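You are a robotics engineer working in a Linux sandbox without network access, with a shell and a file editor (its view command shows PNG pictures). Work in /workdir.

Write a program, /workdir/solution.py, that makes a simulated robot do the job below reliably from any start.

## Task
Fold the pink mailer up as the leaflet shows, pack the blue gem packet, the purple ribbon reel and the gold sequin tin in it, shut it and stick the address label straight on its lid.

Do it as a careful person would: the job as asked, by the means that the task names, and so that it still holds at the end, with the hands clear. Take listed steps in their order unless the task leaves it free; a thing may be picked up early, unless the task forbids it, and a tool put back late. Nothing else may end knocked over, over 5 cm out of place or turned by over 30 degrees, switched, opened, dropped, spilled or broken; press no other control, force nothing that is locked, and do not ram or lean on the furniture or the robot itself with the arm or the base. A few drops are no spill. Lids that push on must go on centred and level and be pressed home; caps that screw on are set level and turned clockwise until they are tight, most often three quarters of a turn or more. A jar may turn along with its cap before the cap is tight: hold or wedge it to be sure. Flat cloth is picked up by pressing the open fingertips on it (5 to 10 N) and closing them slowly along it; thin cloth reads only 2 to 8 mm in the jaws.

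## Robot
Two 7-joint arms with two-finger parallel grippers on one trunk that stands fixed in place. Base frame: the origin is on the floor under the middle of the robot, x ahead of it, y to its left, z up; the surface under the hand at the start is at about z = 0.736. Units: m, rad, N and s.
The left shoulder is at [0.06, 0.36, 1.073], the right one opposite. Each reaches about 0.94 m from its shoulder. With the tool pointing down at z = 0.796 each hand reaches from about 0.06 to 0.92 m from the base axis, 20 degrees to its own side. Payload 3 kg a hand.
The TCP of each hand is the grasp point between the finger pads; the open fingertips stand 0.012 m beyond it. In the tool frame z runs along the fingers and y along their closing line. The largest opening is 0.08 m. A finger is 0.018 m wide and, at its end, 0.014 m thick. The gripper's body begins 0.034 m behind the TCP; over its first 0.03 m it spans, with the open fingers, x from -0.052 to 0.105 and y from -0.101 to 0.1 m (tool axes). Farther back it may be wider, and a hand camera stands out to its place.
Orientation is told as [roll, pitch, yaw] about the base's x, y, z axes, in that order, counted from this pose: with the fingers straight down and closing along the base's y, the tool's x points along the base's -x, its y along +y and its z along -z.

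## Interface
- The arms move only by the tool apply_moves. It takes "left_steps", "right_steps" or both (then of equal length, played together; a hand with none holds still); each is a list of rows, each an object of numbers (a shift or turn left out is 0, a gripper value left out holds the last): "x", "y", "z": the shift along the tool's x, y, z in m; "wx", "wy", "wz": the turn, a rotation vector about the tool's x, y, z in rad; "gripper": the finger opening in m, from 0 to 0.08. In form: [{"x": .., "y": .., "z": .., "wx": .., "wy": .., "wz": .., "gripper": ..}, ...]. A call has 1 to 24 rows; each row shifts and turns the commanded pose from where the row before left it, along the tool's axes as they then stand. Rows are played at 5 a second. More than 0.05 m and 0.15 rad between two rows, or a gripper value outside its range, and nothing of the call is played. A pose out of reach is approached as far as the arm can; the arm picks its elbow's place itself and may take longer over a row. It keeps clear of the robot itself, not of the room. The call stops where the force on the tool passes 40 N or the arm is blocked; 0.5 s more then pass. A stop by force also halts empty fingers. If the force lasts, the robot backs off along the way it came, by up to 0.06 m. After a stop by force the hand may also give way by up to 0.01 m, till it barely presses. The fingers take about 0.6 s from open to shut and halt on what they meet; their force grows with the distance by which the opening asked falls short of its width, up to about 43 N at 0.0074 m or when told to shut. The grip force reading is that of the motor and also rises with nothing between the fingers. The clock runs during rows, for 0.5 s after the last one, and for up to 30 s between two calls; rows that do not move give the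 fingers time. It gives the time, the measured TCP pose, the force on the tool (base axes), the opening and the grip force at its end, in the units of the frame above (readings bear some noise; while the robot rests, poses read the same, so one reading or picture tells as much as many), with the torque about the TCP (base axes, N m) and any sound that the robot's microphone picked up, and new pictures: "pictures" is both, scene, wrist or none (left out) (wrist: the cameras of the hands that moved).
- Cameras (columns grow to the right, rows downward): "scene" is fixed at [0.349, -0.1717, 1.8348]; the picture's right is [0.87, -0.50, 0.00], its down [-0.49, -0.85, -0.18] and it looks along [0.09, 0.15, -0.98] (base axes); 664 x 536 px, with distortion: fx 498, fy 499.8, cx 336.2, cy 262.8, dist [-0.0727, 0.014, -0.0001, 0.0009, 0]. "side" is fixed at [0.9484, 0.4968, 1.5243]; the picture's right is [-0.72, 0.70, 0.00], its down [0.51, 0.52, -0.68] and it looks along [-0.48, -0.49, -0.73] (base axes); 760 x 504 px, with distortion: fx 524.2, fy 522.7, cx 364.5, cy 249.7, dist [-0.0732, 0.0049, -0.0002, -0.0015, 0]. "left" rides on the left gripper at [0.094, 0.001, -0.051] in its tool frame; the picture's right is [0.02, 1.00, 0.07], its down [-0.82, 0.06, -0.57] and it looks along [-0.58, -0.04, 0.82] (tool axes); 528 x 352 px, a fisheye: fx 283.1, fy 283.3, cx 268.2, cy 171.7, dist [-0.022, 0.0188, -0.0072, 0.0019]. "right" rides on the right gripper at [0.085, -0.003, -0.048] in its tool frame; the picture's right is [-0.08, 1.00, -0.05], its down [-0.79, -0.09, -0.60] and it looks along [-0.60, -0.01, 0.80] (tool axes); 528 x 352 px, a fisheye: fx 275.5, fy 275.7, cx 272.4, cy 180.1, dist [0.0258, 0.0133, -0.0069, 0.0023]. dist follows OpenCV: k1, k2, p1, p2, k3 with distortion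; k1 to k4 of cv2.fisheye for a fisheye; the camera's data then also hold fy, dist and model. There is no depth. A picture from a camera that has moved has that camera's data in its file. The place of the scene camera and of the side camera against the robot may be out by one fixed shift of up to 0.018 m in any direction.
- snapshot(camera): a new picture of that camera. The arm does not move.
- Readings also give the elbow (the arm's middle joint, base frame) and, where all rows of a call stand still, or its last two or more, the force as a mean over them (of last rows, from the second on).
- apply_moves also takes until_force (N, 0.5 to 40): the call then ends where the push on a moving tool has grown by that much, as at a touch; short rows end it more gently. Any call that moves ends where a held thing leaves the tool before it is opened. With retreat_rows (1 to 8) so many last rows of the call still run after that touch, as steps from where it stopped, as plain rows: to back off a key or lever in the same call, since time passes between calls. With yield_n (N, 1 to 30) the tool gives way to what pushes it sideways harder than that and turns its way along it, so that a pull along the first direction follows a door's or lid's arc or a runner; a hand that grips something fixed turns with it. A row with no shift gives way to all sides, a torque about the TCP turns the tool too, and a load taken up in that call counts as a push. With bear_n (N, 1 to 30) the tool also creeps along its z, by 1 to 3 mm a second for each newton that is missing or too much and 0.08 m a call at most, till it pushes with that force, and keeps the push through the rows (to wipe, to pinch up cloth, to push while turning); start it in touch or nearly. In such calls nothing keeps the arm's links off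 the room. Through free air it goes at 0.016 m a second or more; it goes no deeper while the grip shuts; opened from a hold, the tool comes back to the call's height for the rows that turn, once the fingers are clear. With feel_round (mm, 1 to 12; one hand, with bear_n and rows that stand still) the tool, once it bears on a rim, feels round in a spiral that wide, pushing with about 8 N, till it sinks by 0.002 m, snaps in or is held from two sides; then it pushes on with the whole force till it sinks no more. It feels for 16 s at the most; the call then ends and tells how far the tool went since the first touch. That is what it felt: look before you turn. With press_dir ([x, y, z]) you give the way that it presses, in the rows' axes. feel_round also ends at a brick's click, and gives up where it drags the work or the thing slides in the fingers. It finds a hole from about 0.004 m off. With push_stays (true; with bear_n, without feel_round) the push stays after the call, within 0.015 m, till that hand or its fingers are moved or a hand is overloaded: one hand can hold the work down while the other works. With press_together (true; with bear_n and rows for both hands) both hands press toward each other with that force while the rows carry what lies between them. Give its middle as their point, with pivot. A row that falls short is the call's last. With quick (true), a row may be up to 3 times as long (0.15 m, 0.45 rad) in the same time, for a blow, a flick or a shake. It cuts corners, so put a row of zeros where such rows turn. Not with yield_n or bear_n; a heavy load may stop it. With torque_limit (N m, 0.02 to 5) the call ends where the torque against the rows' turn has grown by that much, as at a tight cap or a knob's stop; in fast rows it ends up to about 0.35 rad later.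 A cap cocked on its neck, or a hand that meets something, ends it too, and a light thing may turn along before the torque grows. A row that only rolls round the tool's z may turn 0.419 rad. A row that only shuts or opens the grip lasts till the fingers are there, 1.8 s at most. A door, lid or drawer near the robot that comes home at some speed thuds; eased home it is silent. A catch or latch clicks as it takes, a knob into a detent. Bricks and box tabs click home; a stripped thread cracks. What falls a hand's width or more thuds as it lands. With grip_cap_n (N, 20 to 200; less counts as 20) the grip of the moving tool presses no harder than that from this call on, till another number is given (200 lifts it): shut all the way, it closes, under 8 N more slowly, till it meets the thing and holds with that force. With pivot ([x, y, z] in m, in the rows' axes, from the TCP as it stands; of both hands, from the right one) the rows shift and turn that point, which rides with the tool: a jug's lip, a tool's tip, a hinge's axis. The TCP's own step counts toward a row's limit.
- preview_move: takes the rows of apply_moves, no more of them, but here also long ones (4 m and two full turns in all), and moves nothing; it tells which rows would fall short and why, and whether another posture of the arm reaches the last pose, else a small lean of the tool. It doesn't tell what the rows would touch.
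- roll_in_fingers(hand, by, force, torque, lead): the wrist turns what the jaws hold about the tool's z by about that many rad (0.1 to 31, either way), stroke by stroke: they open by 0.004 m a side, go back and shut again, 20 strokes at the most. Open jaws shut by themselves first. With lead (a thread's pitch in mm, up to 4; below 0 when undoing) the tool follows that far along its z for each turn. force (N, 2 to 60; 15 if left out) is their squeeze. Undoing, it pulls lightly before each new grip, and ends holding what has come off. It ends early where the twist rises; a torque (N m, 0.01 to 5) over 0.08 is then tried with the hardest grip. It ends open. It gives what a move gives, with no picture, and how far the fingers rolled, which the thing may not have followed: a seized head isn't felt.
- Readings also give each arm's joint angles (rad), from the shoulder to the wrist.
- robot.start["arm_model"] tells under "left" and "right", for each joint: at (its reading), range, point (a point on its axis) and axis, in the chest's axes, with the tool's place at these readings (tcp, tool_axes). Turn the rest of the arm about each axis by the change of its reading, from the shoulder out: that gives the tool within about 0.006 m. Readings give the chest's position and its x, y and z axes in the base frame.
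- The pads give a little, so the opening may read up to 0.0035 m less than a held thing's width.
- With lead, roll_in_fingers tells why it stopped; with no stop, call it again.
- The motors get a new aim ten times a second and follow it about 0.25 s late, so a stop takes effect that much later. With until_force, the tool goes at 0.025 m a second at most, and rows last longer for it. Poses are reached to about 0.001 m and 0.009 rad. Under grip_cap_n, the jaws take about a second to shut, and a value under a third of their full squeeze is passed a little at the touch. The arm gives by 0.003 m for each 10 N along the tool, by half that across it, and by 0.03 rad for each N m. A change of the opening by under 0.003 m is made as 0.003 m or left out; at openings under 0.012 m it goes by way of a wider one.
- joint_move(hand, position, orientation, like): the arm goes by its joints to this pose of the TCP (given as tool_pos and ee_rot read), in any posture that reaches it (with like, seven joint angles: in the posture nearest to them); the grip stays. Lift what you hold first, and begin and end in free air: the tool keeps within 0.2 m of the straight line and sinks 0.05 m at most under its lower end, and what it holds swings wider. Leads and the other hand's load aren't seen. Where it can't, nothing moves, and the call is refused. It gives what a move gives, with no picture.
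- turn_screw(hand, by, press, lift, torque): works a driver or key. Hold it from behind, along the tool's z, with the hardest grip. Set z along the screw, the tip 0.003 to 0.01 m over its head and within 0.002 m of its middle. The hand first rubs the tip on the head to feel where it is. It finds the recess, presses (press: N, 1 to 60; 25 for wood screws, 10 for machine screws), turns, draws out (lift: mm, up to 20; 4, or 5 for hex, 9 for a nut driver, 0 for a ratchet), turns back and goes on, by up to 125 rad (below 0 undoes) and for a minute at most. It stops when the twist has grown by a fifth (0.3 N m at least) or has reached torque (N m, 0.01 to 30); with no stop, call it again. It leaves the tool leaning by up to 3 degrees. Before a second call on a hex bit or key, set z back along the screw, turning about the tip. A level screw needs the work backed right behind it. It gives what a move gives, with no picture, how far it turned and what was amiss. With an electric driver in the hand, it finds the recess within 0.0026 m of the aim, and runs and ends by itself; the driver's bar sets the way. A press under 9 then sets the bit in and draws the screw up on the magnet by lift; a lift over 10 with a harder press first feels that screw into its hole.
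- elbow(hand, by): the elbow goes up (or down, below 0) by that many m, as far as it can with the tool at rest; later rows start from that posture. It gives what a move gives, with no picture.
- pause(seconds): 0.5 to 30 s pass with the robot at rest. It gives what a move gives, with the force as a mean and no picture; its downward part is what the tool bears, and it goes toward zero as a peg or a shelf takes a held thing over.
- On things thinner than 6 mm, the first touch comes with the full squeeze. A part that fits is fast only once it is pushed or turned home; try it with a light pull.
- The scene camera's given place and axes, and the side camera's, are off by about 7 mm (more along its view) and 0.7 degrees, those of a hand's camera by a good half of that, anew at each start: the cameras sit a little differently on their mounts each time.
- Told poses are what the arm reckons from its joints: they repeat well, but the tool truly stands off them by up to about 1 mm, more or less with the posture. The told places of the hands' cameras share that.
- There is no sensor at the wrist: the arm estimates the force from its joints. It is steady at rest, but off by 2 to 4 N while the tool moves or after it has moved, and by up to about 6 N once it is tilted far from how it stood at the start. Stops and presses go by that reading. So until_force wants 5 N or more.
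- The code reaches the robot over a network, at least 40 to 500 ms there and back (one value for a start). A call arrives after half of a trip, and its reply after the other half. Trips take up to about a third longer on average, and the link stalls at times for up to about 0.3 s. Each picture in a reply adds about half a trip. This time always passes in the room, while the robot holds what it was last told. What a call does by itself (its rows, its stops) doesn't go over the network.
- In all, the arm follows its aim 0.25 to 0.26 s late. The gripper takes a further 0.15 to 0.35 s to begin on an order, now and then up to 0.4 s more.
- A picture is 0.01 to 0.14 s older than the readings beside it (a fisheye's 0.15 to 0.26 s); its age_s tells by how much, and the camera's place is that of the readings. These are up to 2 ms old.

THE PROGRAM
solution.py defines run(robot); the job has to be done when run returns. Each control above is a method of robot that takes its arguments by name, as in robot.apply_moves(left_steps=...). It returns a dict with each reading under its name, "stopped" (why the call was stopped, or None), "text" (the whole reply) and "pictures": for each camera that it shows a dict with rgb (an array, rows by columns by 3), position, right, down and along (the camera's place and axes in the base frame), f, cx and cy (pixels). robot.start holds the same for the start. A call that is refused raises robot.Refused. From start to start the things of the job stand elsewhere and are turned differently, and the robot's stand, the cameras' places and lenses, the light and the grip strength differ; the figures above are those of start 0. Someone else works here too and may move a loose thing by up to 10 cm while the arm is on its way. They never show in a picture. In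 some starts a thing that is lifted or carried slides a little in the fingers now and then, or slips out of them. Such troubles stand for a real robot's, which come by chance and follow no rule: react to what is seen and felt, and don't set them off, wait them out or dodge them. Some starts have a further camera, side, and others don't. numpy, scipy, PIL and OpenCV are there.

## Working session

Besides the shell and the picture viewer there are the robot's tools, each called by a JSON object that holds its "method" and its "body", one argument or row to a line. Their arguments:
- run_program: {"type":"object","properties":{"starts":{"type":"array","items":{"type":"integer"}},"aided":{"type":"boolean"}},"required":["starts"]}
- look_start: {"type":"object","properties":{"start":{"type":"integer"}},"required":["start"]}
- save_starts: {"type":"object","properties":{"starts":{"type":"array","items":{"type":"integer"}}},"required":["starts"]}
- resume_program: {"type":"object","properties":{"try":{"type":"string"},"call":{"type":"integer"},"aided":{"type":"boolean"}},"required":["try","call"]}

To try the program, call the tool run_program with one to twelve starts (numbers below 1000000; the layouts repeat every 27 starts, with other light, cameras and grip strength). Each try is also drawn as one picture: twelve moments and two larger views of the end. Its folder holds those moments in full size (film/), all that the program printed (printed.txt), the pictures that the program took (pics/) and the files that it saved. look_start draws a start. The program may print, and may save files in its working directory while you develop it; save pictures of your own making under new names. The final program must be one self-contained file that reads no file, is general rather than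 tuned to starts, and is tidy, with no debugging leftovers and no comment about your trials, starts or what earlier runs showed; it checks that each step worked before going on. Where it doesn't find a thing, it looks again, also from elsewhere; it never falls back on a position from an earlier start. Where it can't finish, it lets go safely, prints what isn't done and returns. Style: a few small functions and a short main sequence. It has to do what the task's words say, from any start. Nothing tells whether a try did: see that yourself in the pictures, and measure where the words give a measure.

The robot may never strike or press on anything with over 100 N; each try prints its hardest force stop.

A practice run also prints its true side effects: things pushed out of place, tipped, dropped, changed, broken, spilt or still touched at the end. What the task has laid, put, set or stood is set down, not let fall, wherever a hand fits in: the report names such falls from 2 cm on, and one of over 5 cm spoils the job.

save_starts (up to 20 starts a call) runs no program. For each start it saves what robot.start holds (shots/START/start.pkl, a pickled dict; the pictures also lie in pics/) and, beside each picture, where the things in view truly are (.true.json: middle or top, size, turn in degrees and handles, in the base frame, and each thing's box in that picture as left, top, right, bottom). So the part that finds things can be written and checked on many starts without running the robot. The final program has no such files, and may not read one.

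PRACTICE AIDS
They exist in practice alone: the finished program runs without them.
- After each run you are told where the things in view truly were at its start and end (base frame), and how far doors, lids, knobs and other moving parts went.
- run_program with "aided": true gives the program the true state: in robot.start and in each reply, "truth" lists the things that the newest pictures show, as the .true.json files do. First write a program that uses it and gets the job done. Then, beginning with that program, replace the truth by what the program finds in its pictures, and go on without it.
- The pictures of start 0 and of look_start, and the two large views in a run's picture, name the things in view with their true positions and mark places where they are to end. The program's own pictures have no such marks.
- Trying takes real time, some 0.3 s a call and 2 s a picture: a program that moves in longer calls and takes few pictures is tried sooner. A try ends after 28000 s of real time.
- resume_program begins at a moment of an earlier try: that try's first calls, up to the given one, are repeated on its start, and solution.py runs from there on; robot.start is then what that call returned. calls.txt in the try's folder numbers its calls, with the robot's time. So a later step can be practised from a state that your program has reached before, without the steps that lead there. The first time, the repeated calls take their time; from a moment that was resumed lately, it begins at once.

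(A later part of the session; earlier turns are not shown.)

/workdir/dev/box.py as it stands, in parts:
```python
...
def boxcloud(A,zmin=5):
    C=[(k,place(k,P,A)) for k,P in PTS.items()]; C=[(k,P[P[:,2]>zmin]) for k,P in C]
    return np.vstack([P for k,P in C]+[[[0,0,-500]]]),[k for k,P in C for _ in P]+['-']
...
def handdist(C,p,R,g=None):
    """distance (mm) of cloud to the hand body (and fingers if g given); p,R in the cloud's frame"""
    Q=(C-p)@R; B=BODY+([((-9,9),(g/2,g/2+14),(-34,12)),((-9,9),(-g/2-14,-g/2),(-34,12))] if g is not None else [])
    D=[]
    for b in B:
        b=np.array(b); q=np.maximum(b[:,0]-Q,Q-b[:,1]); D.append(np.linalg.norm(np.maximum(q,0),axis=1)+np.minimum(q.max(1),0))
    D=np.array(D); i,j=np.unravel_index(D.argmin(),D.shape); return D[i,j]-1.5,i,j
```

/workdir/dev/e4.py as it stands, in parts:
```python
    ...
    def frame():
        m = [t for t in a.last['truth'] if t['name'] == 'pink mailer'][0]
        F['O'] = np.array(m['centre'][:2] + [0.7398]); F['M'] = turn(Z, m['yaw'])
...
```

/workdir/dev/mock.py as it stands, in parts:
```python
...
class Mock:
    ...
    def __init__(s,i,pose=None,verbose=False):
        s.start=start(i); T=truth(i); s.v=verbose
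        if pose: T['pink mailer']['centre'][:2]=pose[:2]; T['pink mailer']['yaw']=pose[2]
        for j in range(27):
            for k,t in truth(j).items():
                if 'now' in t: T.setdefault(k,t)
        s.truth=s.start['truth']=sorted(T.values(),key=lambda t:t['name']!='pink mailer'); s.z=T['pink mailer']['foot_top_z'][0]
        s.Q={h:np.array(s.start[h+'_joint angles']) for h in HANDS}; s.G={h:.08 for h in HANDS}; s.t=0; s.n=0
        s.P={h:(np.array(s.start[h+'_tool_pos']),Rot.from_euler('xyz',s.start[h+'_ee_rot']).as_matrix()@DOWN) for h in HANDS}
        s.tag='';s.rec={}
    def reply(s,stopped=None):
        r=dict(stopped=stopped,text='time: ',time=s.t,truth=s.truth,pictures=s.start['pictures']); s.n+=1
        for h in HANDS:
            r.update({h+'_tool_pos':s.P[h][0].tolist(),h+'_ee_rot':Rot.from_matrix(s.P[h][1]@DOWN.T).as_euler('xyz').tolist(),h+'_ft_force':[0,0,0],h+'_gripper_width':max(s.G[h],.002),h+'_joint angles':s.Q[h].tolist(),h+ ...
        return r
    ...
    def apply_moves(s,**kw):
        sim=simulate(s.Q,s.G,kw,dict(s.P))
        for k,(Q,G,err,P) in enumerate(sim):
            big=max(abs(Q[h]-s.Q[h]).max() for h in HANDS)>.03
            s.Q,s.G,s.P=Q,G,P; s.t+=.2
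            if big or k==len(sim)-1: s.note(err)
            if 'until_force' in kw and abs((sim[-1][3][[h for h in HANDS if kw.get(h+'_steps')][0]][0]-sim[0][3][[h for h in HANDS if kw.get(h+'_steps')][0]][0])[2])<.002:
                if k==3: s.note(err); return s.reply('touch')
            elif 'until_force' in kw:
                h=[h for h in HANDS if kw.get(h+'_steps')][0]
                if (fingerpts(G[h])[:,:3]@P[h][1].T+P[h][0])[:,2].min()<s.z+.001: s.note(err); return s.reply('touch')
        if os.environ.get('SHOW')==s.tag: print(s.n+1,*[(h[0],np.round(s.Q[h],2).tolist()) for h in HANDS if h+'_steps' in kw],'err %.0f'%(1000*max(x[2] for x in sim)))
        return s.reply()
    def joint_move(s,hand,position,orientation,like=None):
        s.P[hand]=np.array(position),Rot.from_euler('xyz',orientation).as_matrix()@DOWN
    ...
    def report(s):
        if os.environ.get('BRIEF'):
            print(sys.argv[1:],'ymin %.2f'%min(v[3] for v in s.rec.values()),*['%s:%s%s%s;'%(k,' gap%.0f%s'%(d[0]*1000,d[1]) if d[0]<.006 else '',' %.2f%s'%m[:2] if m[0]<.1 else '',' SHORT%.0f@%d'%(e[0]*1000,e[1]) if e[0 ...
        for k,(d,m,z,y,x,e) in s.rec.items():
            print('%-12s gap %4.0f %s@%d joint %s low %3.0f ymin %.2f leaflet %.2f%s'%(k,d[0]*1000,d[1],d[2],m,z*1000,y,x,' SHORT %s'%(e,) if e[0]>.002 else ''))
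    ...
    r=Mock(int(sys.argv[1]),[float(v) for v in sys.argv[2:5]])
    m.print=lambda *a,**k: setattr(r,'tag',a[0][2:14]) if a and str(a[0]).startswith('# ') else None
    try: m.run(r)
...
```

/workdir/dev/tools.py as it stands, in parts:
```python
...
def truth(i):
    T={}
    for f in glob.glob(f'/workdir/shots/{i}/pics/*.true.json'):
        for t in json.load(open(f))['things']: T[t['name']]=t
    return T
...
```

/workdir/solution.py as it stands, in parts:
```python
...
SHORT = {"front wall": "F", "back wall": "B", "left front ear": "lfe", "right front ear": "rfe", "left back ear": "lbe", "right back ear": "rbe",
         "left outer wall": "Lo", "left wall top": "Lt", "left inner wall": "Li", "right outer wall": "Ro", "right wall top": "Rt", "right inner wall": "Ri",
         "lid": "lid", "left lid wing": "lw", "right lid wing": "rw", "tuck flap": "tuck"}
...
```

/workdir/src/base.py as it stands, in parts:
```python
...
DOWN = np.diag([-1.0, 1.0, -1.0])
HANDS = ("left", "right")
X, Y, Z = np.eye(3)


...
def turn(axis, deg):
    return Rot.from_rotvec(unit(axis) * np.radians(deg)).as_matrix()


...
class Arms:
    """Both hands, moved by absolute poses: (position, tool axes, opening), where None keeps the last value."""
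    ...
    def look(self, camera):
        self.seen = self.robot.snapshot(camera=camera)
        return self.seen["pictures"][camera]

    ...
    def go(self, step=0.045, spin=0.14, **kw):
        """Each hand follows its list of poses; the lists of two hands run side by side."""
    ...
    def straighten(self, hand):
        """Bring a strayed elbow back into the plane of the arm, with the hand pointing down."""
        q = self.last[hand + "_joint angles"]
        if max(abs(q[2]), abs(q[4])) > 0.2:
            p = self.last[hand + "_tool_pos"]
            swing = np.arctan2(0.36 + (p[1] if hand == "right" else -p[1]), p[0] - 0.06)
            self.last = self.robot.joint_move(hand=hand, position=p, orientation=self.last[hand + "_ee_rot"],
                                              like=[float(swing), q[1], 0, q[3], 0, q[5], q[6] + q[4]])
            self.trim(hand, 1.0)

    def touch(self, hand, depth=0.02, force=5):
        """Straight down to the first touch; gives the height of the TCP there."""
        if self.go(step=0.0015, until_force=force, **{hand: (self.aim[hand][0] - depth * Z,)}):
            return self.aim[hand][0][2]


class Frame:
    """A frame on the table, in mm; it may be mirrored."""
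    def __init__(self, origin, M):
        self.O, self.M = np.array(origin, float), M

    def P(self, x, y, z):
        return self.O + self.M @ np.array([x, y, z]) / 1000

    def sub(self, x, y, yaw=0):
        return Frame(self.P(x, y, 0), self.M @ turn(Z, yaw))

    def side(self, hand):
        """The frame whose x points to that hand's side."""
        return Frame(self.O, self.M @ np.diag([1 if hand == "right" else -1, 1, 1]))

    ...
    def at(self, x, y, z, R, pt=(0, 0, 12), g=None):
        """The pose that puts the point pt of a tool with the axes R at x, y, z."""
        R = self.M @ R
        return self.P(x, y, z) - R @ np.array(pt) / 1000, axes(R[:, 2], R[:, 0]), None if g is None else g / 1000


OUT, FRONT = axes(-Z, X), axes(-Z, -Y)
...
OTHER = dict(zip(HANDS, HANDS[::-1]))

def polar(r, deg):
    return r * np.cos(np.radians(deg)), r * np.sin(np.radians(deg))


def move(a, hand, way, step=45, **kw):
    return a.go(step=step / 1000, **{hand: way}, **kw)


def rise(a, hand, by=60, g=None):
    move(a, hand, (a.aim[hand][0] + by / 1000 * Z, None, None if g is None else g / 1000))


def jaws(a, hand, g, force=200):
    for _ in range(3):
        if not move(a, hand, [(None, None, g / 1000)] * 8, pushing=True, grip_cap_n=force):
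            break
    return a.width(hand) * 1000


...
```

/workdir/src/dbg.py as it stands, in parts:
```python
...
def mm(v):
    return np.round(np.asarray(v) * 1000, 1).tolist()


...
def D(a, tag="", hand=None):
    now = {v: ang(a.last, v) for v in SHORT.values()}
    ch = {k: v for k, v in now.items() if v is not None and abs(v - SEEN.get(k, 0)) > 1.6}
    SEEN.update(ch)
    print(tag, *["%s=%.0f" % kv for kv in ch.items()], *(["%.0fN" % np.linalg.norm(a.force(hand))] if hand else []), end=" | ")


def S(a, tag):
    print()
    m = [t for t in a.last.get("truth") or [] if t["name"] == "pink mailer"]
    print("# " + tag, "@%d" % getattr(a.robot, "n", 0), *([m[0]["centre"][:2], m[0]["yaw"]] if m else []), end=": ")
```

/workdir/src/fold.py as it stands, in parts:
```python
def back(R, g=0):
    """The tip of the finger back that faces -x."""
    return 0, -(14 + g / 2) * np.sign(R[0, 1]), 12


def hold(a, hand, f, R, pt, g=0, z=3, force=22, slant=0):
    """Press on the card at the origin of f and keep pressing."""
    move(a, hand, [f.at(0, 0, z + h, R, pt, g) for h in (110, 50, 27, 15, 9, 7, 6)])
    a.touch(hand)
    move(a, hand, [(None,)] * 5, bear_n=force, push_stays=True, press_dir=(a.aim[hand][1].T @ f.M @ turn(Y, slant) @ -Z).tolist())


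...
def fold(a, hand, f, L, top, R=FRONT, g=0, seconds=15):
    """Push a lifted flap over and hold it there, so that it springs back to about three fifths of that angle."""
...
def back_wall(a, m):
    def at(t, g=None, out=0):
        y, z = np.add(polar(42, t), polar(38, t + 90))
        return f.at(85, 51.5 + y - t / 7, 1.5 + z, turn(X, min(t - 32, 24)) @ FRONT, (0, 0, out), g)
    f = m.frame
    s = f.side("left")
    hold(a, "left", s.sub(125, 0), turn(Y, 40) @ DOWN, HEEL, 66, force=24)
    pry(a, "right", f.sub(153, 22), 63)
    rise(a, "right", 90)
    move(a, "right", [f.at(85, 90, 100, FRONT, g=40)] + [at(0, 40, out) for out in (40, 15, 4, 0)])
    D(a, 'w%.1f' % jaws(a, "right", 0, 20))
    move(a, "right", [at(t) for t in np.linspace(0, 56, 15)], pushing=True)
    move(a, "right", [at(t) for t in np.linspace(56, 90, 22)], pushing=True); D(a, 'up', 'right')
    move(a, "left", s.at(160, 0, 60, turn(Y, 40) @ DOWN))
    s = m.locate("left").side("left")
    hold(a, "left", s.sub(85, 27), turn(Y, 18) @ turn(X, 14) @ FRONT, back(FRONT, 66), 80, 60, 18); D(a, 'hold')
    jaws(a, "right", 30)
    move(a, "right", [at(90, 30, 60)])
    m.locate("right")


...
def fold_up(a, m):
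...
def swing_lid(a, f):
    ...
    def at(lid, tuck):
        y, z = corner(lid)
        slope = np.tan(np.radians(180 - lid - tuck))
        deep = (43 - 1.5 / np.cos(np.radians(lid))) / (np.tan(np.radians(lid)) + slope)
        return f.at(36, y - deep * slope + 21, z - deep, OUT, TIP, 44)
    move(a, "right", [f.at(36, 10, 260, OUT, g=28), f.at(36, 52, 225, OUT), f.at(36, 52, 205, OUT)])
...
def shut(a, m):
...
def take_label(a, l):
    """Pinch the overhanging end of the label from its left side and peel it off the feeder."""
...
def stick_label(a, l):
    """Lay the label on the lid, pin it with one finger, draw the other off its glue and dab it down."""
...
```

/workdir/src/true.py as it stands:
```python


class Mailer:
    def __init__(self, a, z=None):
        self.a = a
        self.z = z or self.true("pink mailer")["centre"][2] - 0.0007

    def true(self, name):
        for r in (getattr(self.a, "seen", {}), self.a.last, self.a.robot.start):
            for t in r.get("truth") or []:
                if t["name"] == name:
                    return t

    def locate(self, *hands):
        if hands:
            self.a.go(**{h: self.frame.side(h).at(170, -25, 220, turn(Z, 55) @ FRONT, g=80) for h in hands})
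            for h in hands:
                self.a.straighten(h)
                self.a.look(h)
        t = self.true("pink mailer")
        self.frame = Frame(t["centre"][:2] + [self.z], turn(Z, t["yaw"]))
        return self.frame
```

View /workdir/v/a.png

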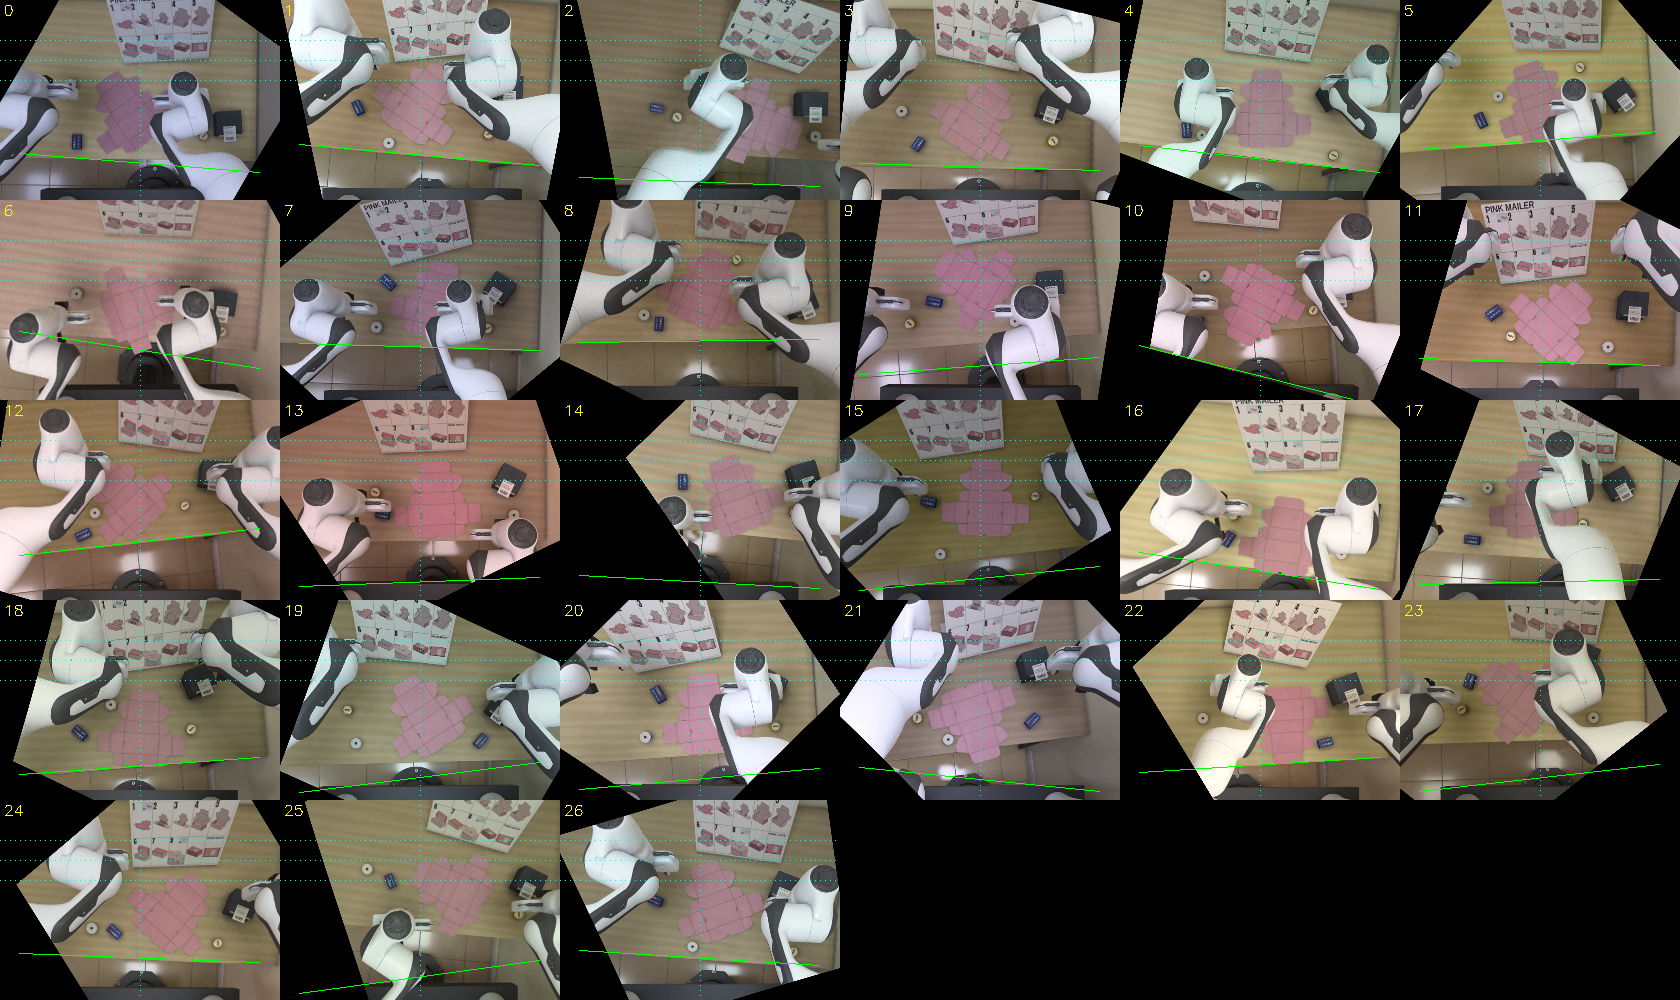

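```bash
cd /workdir
python3 - <<'E'
s=open('src/fold.py').read()
s=s.replace('s.sub(85, 22), turn(Y, 13) @ turn(X, 27) @ FRONT, back(FRONT, 66), 80, 57, 18','s.sub(85, 27), turn(Y, 18) @ turn(X, 14) @ FRONT, back(FRONT, 66), 80, 60, 18')
s=s.replace('f.at(20, ','f.at(36, ')
open('src/fold.py','w').write(s)
s=open('src/true.py').read()
s=s.replace('at(190, -60, 200, turn(Z, 45)','at(170, -25, 220, turn(Z, 55)')
open('src/true.py','w').write(s)
s=open('src/base.py').read()
s=s.replace('if abs(q[2]) > 0.2:','if max(abs(q[2]), abs(q[4])) > 0.2:')
open('src/base.py','w').write(s)
s=open('dev/mock.py').read()
s=s.replace("' SHORT%.0f'%(e[0]*1000)","' SHORT%.0f@%d'%(e[0]*1000,e[1])")
s=s.replace("        return s.reply()\n    def joint_move","        if os.environ.get('SHOW')==s.tag: print(s.n+1,*[(h[0],np.round(s.Q[h],2).tolist()) for h in HANDS if h+'_steps' in kw],'err %.0f'%(1000*max(x[2] for x in sim)))\n        return s.reply()\n    def joint_move")
open('dev/mock.py','w').write(s)
E
cat > dev/grid <<'E'
#!/bin/bash
cd /workdir; for p in ".42 0" ".42 .04" ".46 0" ".46 .06" ".46 .12" ".50 0" ".50 .06" ".50 .12" ".53 0" ".53 .10" ".56 0" ".56 .05" ".56 .09"; do BRIEF=1 python3 dev/mock.py 15 $p -90; done
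E
chmod +x dev/grid; ./mk base fold true dbg t1; dev/grid
python3 - <<'E'
import sys; sys.path.insert(0,'dev'); sys.path.insert(0,'src')
from base import *
from box import *
s=Frame([0,0,0],np.eye(3)).side('left')
for lid in (0,5):
  C,N=boxcloud(dict(F=85,B=90,lfe=90,rfe=90,lbe=90,rbe=90,lid=lid))
  for lean,pitch,y in((13,27,22),(18,14,27),(18,10,27),(22,10,27),(25,6,27)):
    p,R,_=s.at(85,y,60,turn(Y,lean)@turn(X,pitch)@FRONT,(0,47,12)); d,i,j=handdist(C,p*1000,R); print(lid,lean,pitch,round(d,1),i,N[j])
E
```

```text
['15', '.42', '0', '-90'] ymin -0.55 B: 0.00r1 SHORT99@130;
['15', '.42', '.04', '-90'] ymin -0.58 wing R: 0.09l4;
['15', '.46', '0', '-90'] ymin -0.58
['15', '.46', '.06', '-90'] ymin -0.49
['15', '.46', '.12', '-90'] ymin -0.49
['15', '.50', '0', '-90'] ymin -0.51 shut: gap4(6, 5);
['15', '.50', '.06', '-90'] ymin -0.49
['15', '.50', '.12', '-90'] ymin -0.49
['15', '.53', '0', '-90'] ymin -0.49 shut: gap3(6, 5);
['15', '.53', '.10', '-90'] ymin -0.49
['15', '.56', '0', '-90'] ymin -0.49 shut: SHORT4@280;
['15', '.56', '.05', '-90'] ymin -0.49
['15', '.56', '.09', '-90'] ymin -0.64 B: gap-21(8, 5) 0.00r2 SHORT360@129; side R: 0.00r2 SHORT373@146; roll R: 0.00r2 SHORT371@170; side L: gap-20(7, 5) 0.00r2 SHORT356@174; roll L: gap-15(8, 5) 0.00r2 SHORT362@241; wing L: gap-50(8, 5) 0.00r2 SHORT392@244; wing R: 0.00r2 SHORT382@265; tuck: gap-26(8, 5) 0.00r2 SHORT464@276; shut: gap-66(7, 5) 0.00r2 SHORT417@281; label: 0.00r2 SHORT372@297;
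0 13 27 8.2 1 lw
0 18 14 0.9 1 lw
0 18 10 0.0 1 lw
0 22 10 1.4 0 lid
0 25 6 -1.9 0 lw
5 13 27 3.1 1 lw
5 18 14 0.1 0 lid
5 18 10 -3.3 0 lid
5 22 10 -3.2 0 lid
5 25 6 -6.8 0 lw
```

```bash
cd /workdir; SHOW=B BRIEF=1 python3 dev/mock.py 15 .56 .09 -90 | cut -c1-110 | tail -14 | head -12;  SHOW=B BRIEF=1 python3 dev/mock.py 15 .42 0 -90 | cut -c1-110| tail -12; python3 dev/mock.py 15 .42 0.04 -90 | grep -v "0\.4[0-9] leaf"; python3 dev/mock.py 15 .46 0 -90 | grep -v "0\.4[0-9] leaf"; SHOW=tuck BRIEF=1 python3 dev/mock.py 15 .46 0 -90;SHOW=label BRIEF=1 python3 dev/mock.py 15 .46 0 -90 | head -8
```

```text
116 ('r', [0.48, 0.38, -0.09, 2.17, 0.0, 0.6, 0.39]) err 0
117 ('r', [0.44, 1.47, 0.16, 0.4, 0.1, 1.78, 0.49]) err 27
118 ('r', [0.44, 1.47, 0.16, 0.4, 0.1, 1.78, 0.49]) err 0
119 ('r', [0.61, 1.73, -0.09, 0.1, -0.13, 2.53, 0.56]) err 336
120 ('r', [0.64, 1.73, -0.08, 0.1, -0.26, 2.6, 0.51]) err 349
121 ('l', [0.01, 0.44, 0.05, 2.26, 1.12, 0.77, 0.66]) err 0
122 ('l', [0.11, -0.05, 0.09, 2.4, 0.01, 0.78, -0.76]) err 0
124 ('l', [-0.0, 0.47, 0.32, 2.31, 1.02, 0.1, -0.7]) err 0
125 ('l', [-0.04, 0.54, 0.37, 2.28, 1.06, 0.05, -0.77]) err 0
126 ('l', [-0.04, 0.54, 0.37, 2.28, 1.06, 0.05, -0.77]) err 0
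127 ('r', [0.66, 1.73, -0.07, 0.1, -0.3, 2.59, 0.48]) err 345
128 ('r', [0.67, 1.73, -0.08, 0.1, -0.33, 2.68, 0.44]) err 358
119 ('r', [0.4, 0.68, 0.08, 1.85, 0.22, 1.12, 0.33]) err 0
120 ('r', [1.4, 0.52, -0.72, 2.6, -0.22, -0.17, 1.03]) err 0
121 ('r', [1.5, 0.55, -0.74, 2.67, -0.18, -0.23, 1.07]) err 0
122 ('l', [0.52, 0.23, -0.16, 2.62, 1.58, 0.68, 0.46]) err 0
123 ('l', [0.61, -0.34, -0.1, 2.72, -0.05, 0.76, -0.41]) err 0
125 ('l', [0.84, 0.34, -0.16, 2.47, 1.94, 0.14, -1.18]) err 0
126 ('l', [0.86, 0.4, -0.19, 2.43, 2.05, 0.17, -1.28]) err 0
127 ('l', [0.86, 0.4, -0.19, 2.43, 2.05, 0.17, -1.28]) err 0
128 ('r', [1.5, 0.55, -0.74, 2.67, -0.18, -0.23, 1.07]) err 0
129 ('r', [1.88, 0.38, -1.07, 2.78, -0.12, -0.1, 1.01]) err 0
130 ('r', [2.86, 0.48, -2.32, 2.7, 0.47, 0.84, -0.79]) err 99
['15', '.42', '0', '-90'] ymin -0.55 B: 0.00r1 SHORT99@130;
B            gap   29 (8, 8)@124 joint (0.23, 'l4', 124) low  18 ymin -0.58 leaflet 0.19
roll R       gap   18 (8, 8)@157 joint (0.22, 'l4', 171) low  36 ymin -0.52 leaflet 0.03
shut         gap   18 (6, 5)@288 joint (0.1, 'l4', 291) low  54 ymin -0.54 leaflet 0.08
B            gap   29 (8, 8)@125 joint (0.32, 'r4', 130) low  18 ymin -0.58 leaflet 0.19
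roll R       gap   18 (8, 8)@158 joint (0.34, 'r4', 150) low  36 ymin -0.51 leaflet 0.03
shut         gap   11 (6, 5)@289 joint (0.28, 'l4', 292) low  54 ymin -0.53 leaflet 0.08
272 ('r', [0.62, -0.23, -0.15, 2.61, -0.05, 0.76, -0.45]) err 0
274 ('r', [0.76, 0.2, -0.14, 2.18, 0.04, 0.76, -0.98]) err 0
275 ('r', [0.76, 0.2, -0.14, 2.18, 0.04, 0.76, -0.98]) err 0
276 ('r', [1.21, 0.27, -0.51, 2.34, -2.03, 0.59, 1.07]) err 0
278 ('r', [1.21, 0.14, -0.51, 2.42, -1.79, 0.48, 0.8]) err 0
279 ('r', [1.21, 0.14, -0.51, 2.42, -1.79, 0.48, 0.8]) err 0
280 ('r', [1.27, -0.09, -0.47, 2.57, -1.65, 0.62, 0.65]) err 0
['15', '.46', '0', '-90'] ymin -0.58
296 ('r', [0.34, 0.65, -0.03, 1.83, -0.89, 1.29, 0.93]) err 0
297 ('r', [0.31, 0.67, -0.06, 1.87, -0.93, 1.22, 0.95]) err 0
298 ('r', [0.31, 0.67, -0.06, 1.87, -0.93, 1.22, 0.95]) err 0
299 ('r', [0.31, 0.67, -0.06, 1.87, -0.93, 1.22, 0.95]) err 0
300 ('r', [0.31, 0.67, -0.06, 1.87, -0.93, 1.22, 0.95]) err 0
301 ('r', [0.31, 0.55, -0.05, 1.91, -0.91, 1.28, 0.88]) err 0
302 ('l', [0.29, -0.25, -0.23, 2.69, -0.09, 0.7, 0.14]) err 0
303 ('r', [0.54, 0.39, 0.28, 2.13, -0.49, 1.06, 1.15]) err 0
```

```bash
cd /workdir; python3 - <<'E'
s=open('src/fold.py').read()
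s=s.replace("turn(X, min(t - 32, 24)) @ FRONT","turn(X, min(t + first, last)) @ FRONT")
s=s.replace('''    s = f.side("left")
    hold(a, "left", s.sub(125''','''    s = f.side("left")
    reach = np.hypot(*(f.P(85, 200, 0) - SHOULDER["right"])[:2])
    first, last = np.interp(reach, (0.72, 0.8), (-40, -22)), np.interp(reach, (0.62, 0.72), (10, 24))
    hold(a, "left", s.sub(125''')
open('src/fold.py','w').write(s)
s=open('src/true.py').read()
s=s.replace('at(170, -25, 220, turn(Z, 55)','at(170, 0, 240, turn(Z, 55)')
open('src/true.py','w').write(s)
s=open('src/base.py').read()
s=s.replace('X, Y, Z = np.eye(3)','X, Y, Z = np.eye(3)\nSHOULDER = {"left": np.array([0.06, 0.36, 1.073]), "right": np.array([0.06, -0.36, 1.073])}')
open('src/base.py','w').write(s)
s=open('dev/mock.py').read()
s=s.replace("'ymin %.2f'%min(v[3] for v in s.rec.values())","[(k,round(float(v[3]),2)) for k,v in s.rec.items() if v[3]<-.505]")
open('dev/mock.py','w').write(s)
E
./mk base fold true dbg t1; dev/grid
```

```text
['15', '.42', '0', '-90'] [('B', -0.52), ('roll R', -0.55), ('shut', -0.54)]
['15', '.42', '.04', '-90'] [('roll R', -0.51), ('shut', -0.52)] wing R: 0.09l4;
['15', '.46', '0', '-90'] [('shut', -0.52)]
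['15', '.46', '.06', '-90'] []
['15', '.46', '.12', '-90'] []
['15', '.50', '0', '-90'] []
['15', '.50', '.06', '-90'] []
['15', '.50', '.12', '-90'] []
['15', '.53', '0', '-90'] []
['15', '.53', '.10', '-90'] []
['15', '.56', '0', '-90'] [] tuck: 0.09r6;
['15', '.56', '.05', '-90'] []
['15', '.56', '.09', '-90'] []
```

```bash
cd /workdir; cat > src/things.py <<'E'


# Rectangles about the mailer (half width, front, back) that its card, the fingers and the hands' bodies pass over.
CARD_ROOM = [(218, -52, 52), (132, -112, 205), (77, -112, 266)]
FINGER_ROOM = [(262, -110, 110), (190, -125, 150), (95, -205, 0)]
HAND_ROOM = [(345, -60, 85), (270, -135, 130), (160, -260, 0), (200, 0, 225)]
PIVOT = 55


def gap(f, room, pts):
    """How far each point lies outside the room, in mm."""
    x, y = ((np.atleast_2d(pts)[:, :2] - f.O[:2]) @ f.M[:2, :2] * 1000).T
    out = np.array([[abs(x) - w, np.maximum(front - y, y - rear)] for w, front, rear in room])
    return (np.linalg.norm(np.maximum(out, 0), axis=1) + np.minimum(out.max(1), 0)).min(0)


def sweep_gap(f, goal, pts):
    """The same for the blank on its way to the goal: first slid, then turned."""
    p, q = f.sub(0, PIVOT), goal.sub(0, PIVOT)
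    way = [Frame(p.O + t * (q.O - p.O), p.M) for t in np.linspace(0.2, 1, 5)]
    way += [q.sub(0, 0, t * wrap(f.yaw - goal.yaw)) for t in np.linspace(0, 1, 13)]
    return np.min([gap(w.sub(0, -PIVOT), CARD_ROOM, pts) for w in way], 0)


def work_place(f, fixed, loose):
    """Where to fold: square to the robot, on the table, clear of what must stay and, if it can be, of the loose things."""
    edge = min((f.P(s * w, y, 0) for w, *ys in CARD_ROOM for y in ys for s in (-1, 1)), key=lambda p: p[0])

    def cost(goal):
        x, y = goal.O[:2]
        blocked = max(0, 12 - min(gap(goal, HAND_ROOM, fixed).min(), sweep_gap(f, goal, fixed).min()))
        overhang = max(0, edge[0] + 0.12 + 0.1 * abs(y - edge[1]) - x)
        moves = sum(0.03 if p[1] > y else 0.15 for p in loose if in_the_way(f, goal, p)[0] > 0)
        return abs(x - 0.5) + abs(y - 0.05) + 0.1 * blocked + 20 * overhang + moves
    return min((Frame((x, y, f.O[2]), turn(Z, -90)) for x in np.arange(0.42, 0.565, 0.01) for y in np.arange(0.03, 0.125, 0.015)), key=cost)


def in_the_way(f, goal, pts):
    return 45 - np.minimum(gap(goal, FINGER_ROOM, pts), sweep_gap(f, goal, pts))


def free_spot(f, goal, p, fixed, others):
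    """The nearest place out of the way for the thing at p; it is no nearer to the table's edge than p."""
    spots = np.array([(x, y, f.O[2]) for y in np.arange(-0.42, 0.58, 0.01) for x in np.arange(p[0] + 0.17 * abs(y - p[1]), 0.78, 0.01)]
                     + [(x, y, f.O[2]) for y in np.arange(-0.42, 0.58, 0.01) for x in np.arange(goal.O[0] + 0.03, 0.78, 0.01)])
    spots = spots[in_the_way(f, goal, spots) < -20]
    for q in spots[np.argsort(np.linalg.norm(spots - p, axis=1))]:
        here = Frame(q, goal.M)
        if gap(here, [(101, -115, 52)], fixed).min() > 15 and gap(here, [(55, -9, 9)], others).min() > 50:
            return q


def drag(a, f, goal):
    """Slide and turn the flat blank towards the goal under two pressed fingertips."""
    by = np.clip(wrap(goal.yaw - f.yaw), -95, 95)
    R = turn(Z, 15 - by / 2) @ DOWN
    p, q = f.P(0, PIVOT, 12), goal.P(0, PIVOT, 12)
    move(a, "right", [(p + h / 1000 * Z, R, 0.08) for h in (110, 50, 30, 18, 12, 10)])
    p[2] = q[2] = a.touch("right")
    move(a, "right", [(p,)] * 3 + [(q,), (q, turn(Z, by) @ R)], 8, spin=0.06, bear_n=11); D(a, 'drag', 'right')
    rise(a, "right", 40)


def home(a, *hands):
    a.go(**{h: (SHOULDER[h] + (0.46, 0, -0.03), DOWN, 0.08) for h in hands})
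    for h in hands:
        a.straighten(h)


def grasp_axes(hand, t, fixed):
    """Tool axes, as near to the usual ones as may be, that close across the thing and keep the hand off what stands near."""
    def cost(yaw):
        room = gap(Frame(t.O, turn(Z, yaw - 90)), [(101, -30, 30), (25, -115, 52)], fixed).min()
        return abs(yaw) + 20 * max(0, 8 - room)
    yaws = [wrap(t.yaw + k) for k in (0, 180)] if t.long else range(-180, 180, 15)
    outward = 1 if hand == "right" else -1
    swing = np.degrees(np.arctan2(*(t.O - SHOULDER[hand])[1::-1]))
    return turn(Z, min((y for y in yaws if (y - swing) * outward > -108), key=cost)) @ DOWN


def pick(a, eyes, name, hand):
    """Take a thing off the table; gives how wide it is in the jaws, or None."""
    t = eyes.things[name]
    for height in (130, 50):
        for _ in range(3):
            was, R = t.O, grasp_axes(hand, t, eyes.fixed)
            move(a, hand, (t.P(0, 0, height + 12), R, 0.08))
            t = eyes.find(name, hand)
            if np.linalg.norm(t.O - was) < 0.012:
                break
    move(a, hand, [(t.P(0, 0, z + 12), grasp_axes(hand, t, eyes.fixed)) for z in (36, 26, 22)])
    if not move(a, hand, (t.P(0, 0, 16),), 2, until_force=8):
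        w = jaws(a, hand, 0, 20); D(a, '%s w%.1f/%.1f %.0fN' % (name, w, t.width, a.last[hand + '_gripper_force']))
        if abs(w - t.width) < 7 or type(a.robot).__name__ == 'Mock':
            return w
        jaws(a, hand, 80)
    rise(a, hand, 100)


def set_down(a, hand, p, w):
    """Lower the held thing until it or the hand touches, the fingertips at p at the lowest, and let go."""
    move(a, hand, [(p + h / 1000 * Z,) for h in (50, 36, 30)], 20)
    move(a, hand, (p + 0.012 * Z,), 1.5, until_force=6); D(a, 'down%.1f' % ((a.pose(hand)[0] - p)[2] * 1000 - 12))
    jaws(a, hand, w + 9)
    move(a, hand, (p + 0.11 * Z,), 15)


def make_room(a, eyes, m):
    goal = work_place(m.frame, eyes.fixed, [t.O for t in eyes.things.values()]); D(a, str(goal.O))
    for name in eyes.things:
        p = eyes.things[name].O
        if in_the_way(m.frame, goal, p)[0] > 0:
            q = free_spot(m.frame, goal, p, eyes.fixed, [t.O for n, t in eyes.things.items() if n != name]); D(a, '%s>%s' % (np.round(p[:2], 2), np.round(q[:2], 2)))
            hand = "left" if p[1] + q[1] > 0 else "right"
            w = pick(a, eyes, name, hand)
            move(a, hand, [(a.aim[hand][0] + 0.03 * Z,), (q + 0.05 * Z, DOWN)], 20)
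            set_down(a, hand, q, w)
            eyes.things[name].O = q
            home(a, hand)
    for _ in range(5):
        home(a, "left")
        drag(a, m.frame, goal)
        m.frame = goal
        f = m.locate(*HANDS); D(a, '%s %.0f' % (np.round(f.O[:2], 3), f.yaw))
        if np.linalg.norm(f.O - goal.O) < 0.008 and abs(wrap(f.yaw - goal.yaw)) < 3:
            break


def pack(a, eyes, m):
    for name, x in (("gem packet", 28), ("sequin tin", -26), ("ribbon reel", 18)):
        f = m.frame
        hand = "left" if eyes.things[name].O[1] > f.O[1] else "right"
        home(a, OTHER[hand])
        w = pick(a, eyes, name, hand)
        move(a, hand, [(a.aim[hand][0] + 0.09 * Z,), f.side(hand).at(270, -10, 95, FRONT), f.at(x, -4, 90, FRONT)], 20)
        a.look(hand)
        set_down(a, hand, f.P(x, -4, 16), w)
        move(a, hand, f.side(hand).at(170, -40, 170, FRONT))
        m.locate(*HANDS); t = m.true(eyes.NAMES[name]); D(a, '%s t%s' % (np.round(m.frame.M.T @ (t['centre'] - m.frame.O) * 1000), t['tilt']))
E
python3 - <<'E'
import pickle
s=open('src/base.py').read()
s=s.replace('''        self.O, self.M = np.array(origin, float), M
''','''        self.O, self.M = np.array(origin, float), M
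        self.yaw = np.degrees(np.arctan2(M[1, 0], M[0, 0]))
''')
s=s.replace('''def polar(''','''def wrap(deg):
    return (deg + 180) % 360 - 180


def polar(''')
open('src/base.py','w').write(s)
import sys; sys.path.insert(0,'dev')
from tools import *
foot=[.79,.79,.76,.77,.80,.85,.92,.79,.89,.89,.96,.71,.85,.84,.86,.86,.75,.80,.76,.79,.76,.81,.77,.88,.77,.85,.80]
tab={tuple(truth(i)['pink mailer']['centre'][:2]):foot[i] for i in range(27)}
open('src/true.py','a').write('''

class Eyes:
    NAMES = {"gem packet": "blue gem packet", "sequin tin": "gold sequin tin", "ribbon reel": "purple ribbon reel"}

    def __init__(self, a, m):
        self.a, self.m, self.known = a, m, {}
        c = m.locate().P(0, 60, 0)
        f = Frame((np.clip(c[0], 0.5, 0.56), max(c[1], -0.1), c[2]), turn(Z, -90))
        for pose in ((220, 0, 350, turn(X, -25) @ FRONT), (190, 40, 290, turn(Z, 120) @ FRONT), (170, -30, 260, turn(Z, 55) @ FRONT)):
            a.go(**{h: f.side(h).at(*pose, g=80) for h in HANDS})
            for h in HANDS:
                a.look(h); self.known.update({t["name"]: t for t in a.seen["truth"]})
        home(a, *HANDS); a.look("scene")
        self.things = {n: self.thing(n) for n in self.NAMES}
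        l = self.label()
        foot = %r.get(tuple(m.frame.O[:2]), 0.9)
        self.fixed = np.array([l.P(x, y, 0) for x in range(-60, 61, 10) for y in range(-10, 111, 10)] + [l.P(x, -35, 0) for x in (-28, 0, 28)]
                              + [(foot, y, 0) for y in np.arange(-0.3, 0.3, 0.01)])

    def label(self):
        t = self.known["address label"]
        return Frame(t["centre"], turn(Z, t["yaw"]))

    def thing(self, name):
        k = self.known[self.NAMES[name]]
        t = Frame(k["centre"][:2] + [self.m.z], turn(Z, k["yaw"]))
        t.long, t.width = name == "gem packet", k["size"][1] * 1000
        return t

    def find(self, name, hand):
        self.a.look(hand); self.known.update({t["name"]: t for t in self.a.seen["truth"]})
        if type(self.a.robot).__name__ != 'Mock':
            self.things[name] = self.thing(name)
        return self.things[name]
''' % tab)
E
cat > src/t1.py <<'E'


def run(robot):
    a = Arms(robot); m = Mailer(a); eyes = Eyes(a, m)
    S(a, 'room'); make_room(a, eyes, m)
    fold_up(a, m)
    S(a, 'pack'); pack(a, eyes, m)
    shut(a, m)
    S(a, 'label'); home(a, 'left'); l = eyes.label()
    for p in (l.at(-20, 20, 130, FRONT, g=80), l.at(-60, -10, 90, turn(Y, -40) @ FRONT)):
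        move(a, 'right', p); a.look('right')
    t = m.true('address label'); take_label(a, Frame(t['centre'], turn(Z, t['yaw'])))
    stick_label(a, Frame(m.frame.P(20, 0, 62.5), m.frame.M))
    m.locate(*HANDS); t = m.true('address label'); print(np.round(m.frame.M.T @ (t['centre'] - m.frame.O) * 1000), t['yaw'] - m.frame.yaw)
    home(a, *HANDS)
E
python3 - <<'E'
s=open('/workdir/src/true.py').read()
s=s.replace('''        t = self.true("pink mailer")
        self.frame''','''            if type(self.a.robot).__name__ == 'Mock':
                return self.frame
        t = self.true("pink mailer")
        self.frame''')
open('/workdir/src/true.py','w').write(s)
s=open('/workdir/dev/mock.py').read()
s=s.replace("startswith('# ') else None","startswith('# ') else (r.tag=='room' and '[' in str(a[:1]) and print(a[0],end=' '))")
open('/workdir/dev/mock.py','w').write(s)
E
./mk base fold things true dbg t1; for i in $(seq 0 26); do BRIEF=1 python3 dev/mock.py $i; done 2>&1 | cut -c1-260
```

```text
[0.49   0.045  0.7373] [0.4  0.31]>[0.41 0.38] [0.49  0.045] -90 ['0'] [('label', -0.51)]
[0.5    0.03   0.7443] [0.56 0.31]>[0.56 0.36] [0.38 0.16]>[0.42 0.36] [0.5  0.03] -90 ['1'] []
[0.45   0.045  0.7453] [0.56 0.22]>[0.63 0.33] [0.52 0.12]>[0.69 0.3 ] [0.45  0.045] -90 ['2'] [('', -0.54), ('pack', -0.66), ('label', -0.6)]
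[0.47   0.105  0.7383] [0.39 0.31]>[0.41 0.44] [0.55 0.39]>[0.55 0.44] [0.47  0.105] -90 ['3'] [('pack', -0.51)] room: 0.09l4;
[0.51   0.09   0.7403] [0.46 0.38]>[0.47 0.42] [0.43 0.3 ]>[0.53 0.42] [0.51 0.09] -90 ['4'] [] pack: 0.00r4 SHORT48@312;
[0.5    0.045  0.7493] [0.49 0.29]>[0.5  0.38] [0.6 0.2]>[0.71 0.26] [0.5   0.045] -90 ['5'] []
[0.5    0.045  0.7433] [0.64 0.3 ]>[0.67 0.34] [0.5   0.045] -90 ['6'] []
[0.52   0.03   0.7393] [0.7  0.18]>[0.72 0.27] [0.48 0.23]>[0.5  0.36] [0.52 0.03] -90 ['7'] []
[0.56   0.03   0.7313] [0.47 0.19]>[0.5  0.37] [ 0.79 -0.19]>[ 0.77 -0.24] [0.51 0.26]>[0.57 0.36] [0.56 0.03] -90 ['8'] [('label', -0.58)]
[0.56   0.09   0.7343] [0.58 0.23]>[0.59 0.42] [0.48 0.35]>[0.49 0.42] [ 0.49 -0.17]>[ 0.5  -0.24] [0.56 0.09] -90 ['9'] []
[0.48   0.06   0.7353] [0.46 0.3 ]>[0.48 0.39] [0.48 0.06] -90 ['10'] []
[0.42   0.06   0.7423] [0.53 0.22]>[0.6  0.33] [0.42 0.14]>[0.45 0.39] [0.42 0.06] -90 ['11'] [('label', -0.52)] ears L: 0.09l4; pack: 0.02r4; wing R: 0.05l4; shut: 0.08l4 SHORT6@396;
[0.52   0.105  0.7363] [0.44 0.29]>[0.47 0.44] [0.55 0.23]>[0.7  0.37] [0.52  0.105] -90 ['12'] []
[0.52   0.045  0.7473] [0.51 0.18]>[0.55 0.38] [0.62 0.22]>[0.71 0.29] [0.52  0.045] -90 ['13'] [('pack', -0.57), ('label', -0.51)]
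[0.53   0.045  0.7433] [0.68 0.08]>[0.74 0.26] [0.52 0.2 ]>[0.55 0.38] [0.53  0.045] -90 ['14'] [('pack', -0.57), ('label', -0.59)]
[0.55   0.045  0.7393] [0.58 0.26]>[0.58 0.38] [0.55  0.045] -90 ['15'] [] pack: 0.03l4;
[0.46   0.045  0.7483] [0.42 0.17]>[0.45 0.38] [0.53 0.14]>[0.67 0.26] [0.46  0.045] -90 ['16'] [('label', -0.57)] pack: 0.00r4 SHORT35@330;
[0.52   0.12   0.7423] [0.39 0.33]>[0.41 0.45] [ 0.47 -0.22]>[ 0.48 -0.24] [0.64 0.25]>[0.73 0.34] [0.52 0.12] -90 ['17'] [] room: 0.09l4; label: gap3(8, 6);
[0.47   0.075  0.7393] [0.44 0.28]>[0.46 0.41] [0.58 0.13]>[0.69 0.27] [0.47  0.075] -90 ['18'] []
[0.49   0.045  0.7333] [0.54 0.35]>[0.54 0.38] [0.38 0.31]>[0.39 0.38] [0.49  0.045] -90 ['19'] [] room: 0.07l4; pack: 0.09l4;
[0.47   0.075  0.7403] [0.6 0.2]>[0.68 0.29] [0.4  0.26]>[0.42 0.41] [0.47  0.075] -90 ['20'] []
[0.5    0.09   0.7493] [0.5  0.33]>[0.52 0.42] [0.39 0.18]>[0.43 0.42] [0.5  0.09] -90 ['21'] []
[0.46   0.045  0.7493] [0.42 0.11]>[0.47 0.39] [0.51 0.29]>[0.53 0.38] [0.46  0.045] -90 ['22'] [] pack: 0.09r4;
[0.5    0.075  0.7483] [0.68 0.34]>[0.7  0.37] [0.54 0.38]>[0.54 0.41] [0.5   0.075] -90 ['23'] [('label', -0.51)] label: 0.00r2 SHORT388@430;
[0.47   0.045  0.7483] [0.44 0.13]>[0.48 0.38] [0.46 0.24]>[0.55 0.38] [0.47  0.045] -90 ['24'] [('label', -0.55)] pack: 0.09r4;
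[0.55   0.03   0.7423] [0.69 0.15]>[0.69 0.35] [0.55 0.03] -90 ['25'] [('pack', -0.59), ('label', -0.6)]
[0.5    0.045  0.7453] [0.58 0.21]>[0.68 0.3 ] [0.35 0.03]>[ 0.41 -0.3 ] [0.5   0.045] -90 ['26'] [('pack', -0.58)] pack: 0.00r4 SHORT26@311;
```

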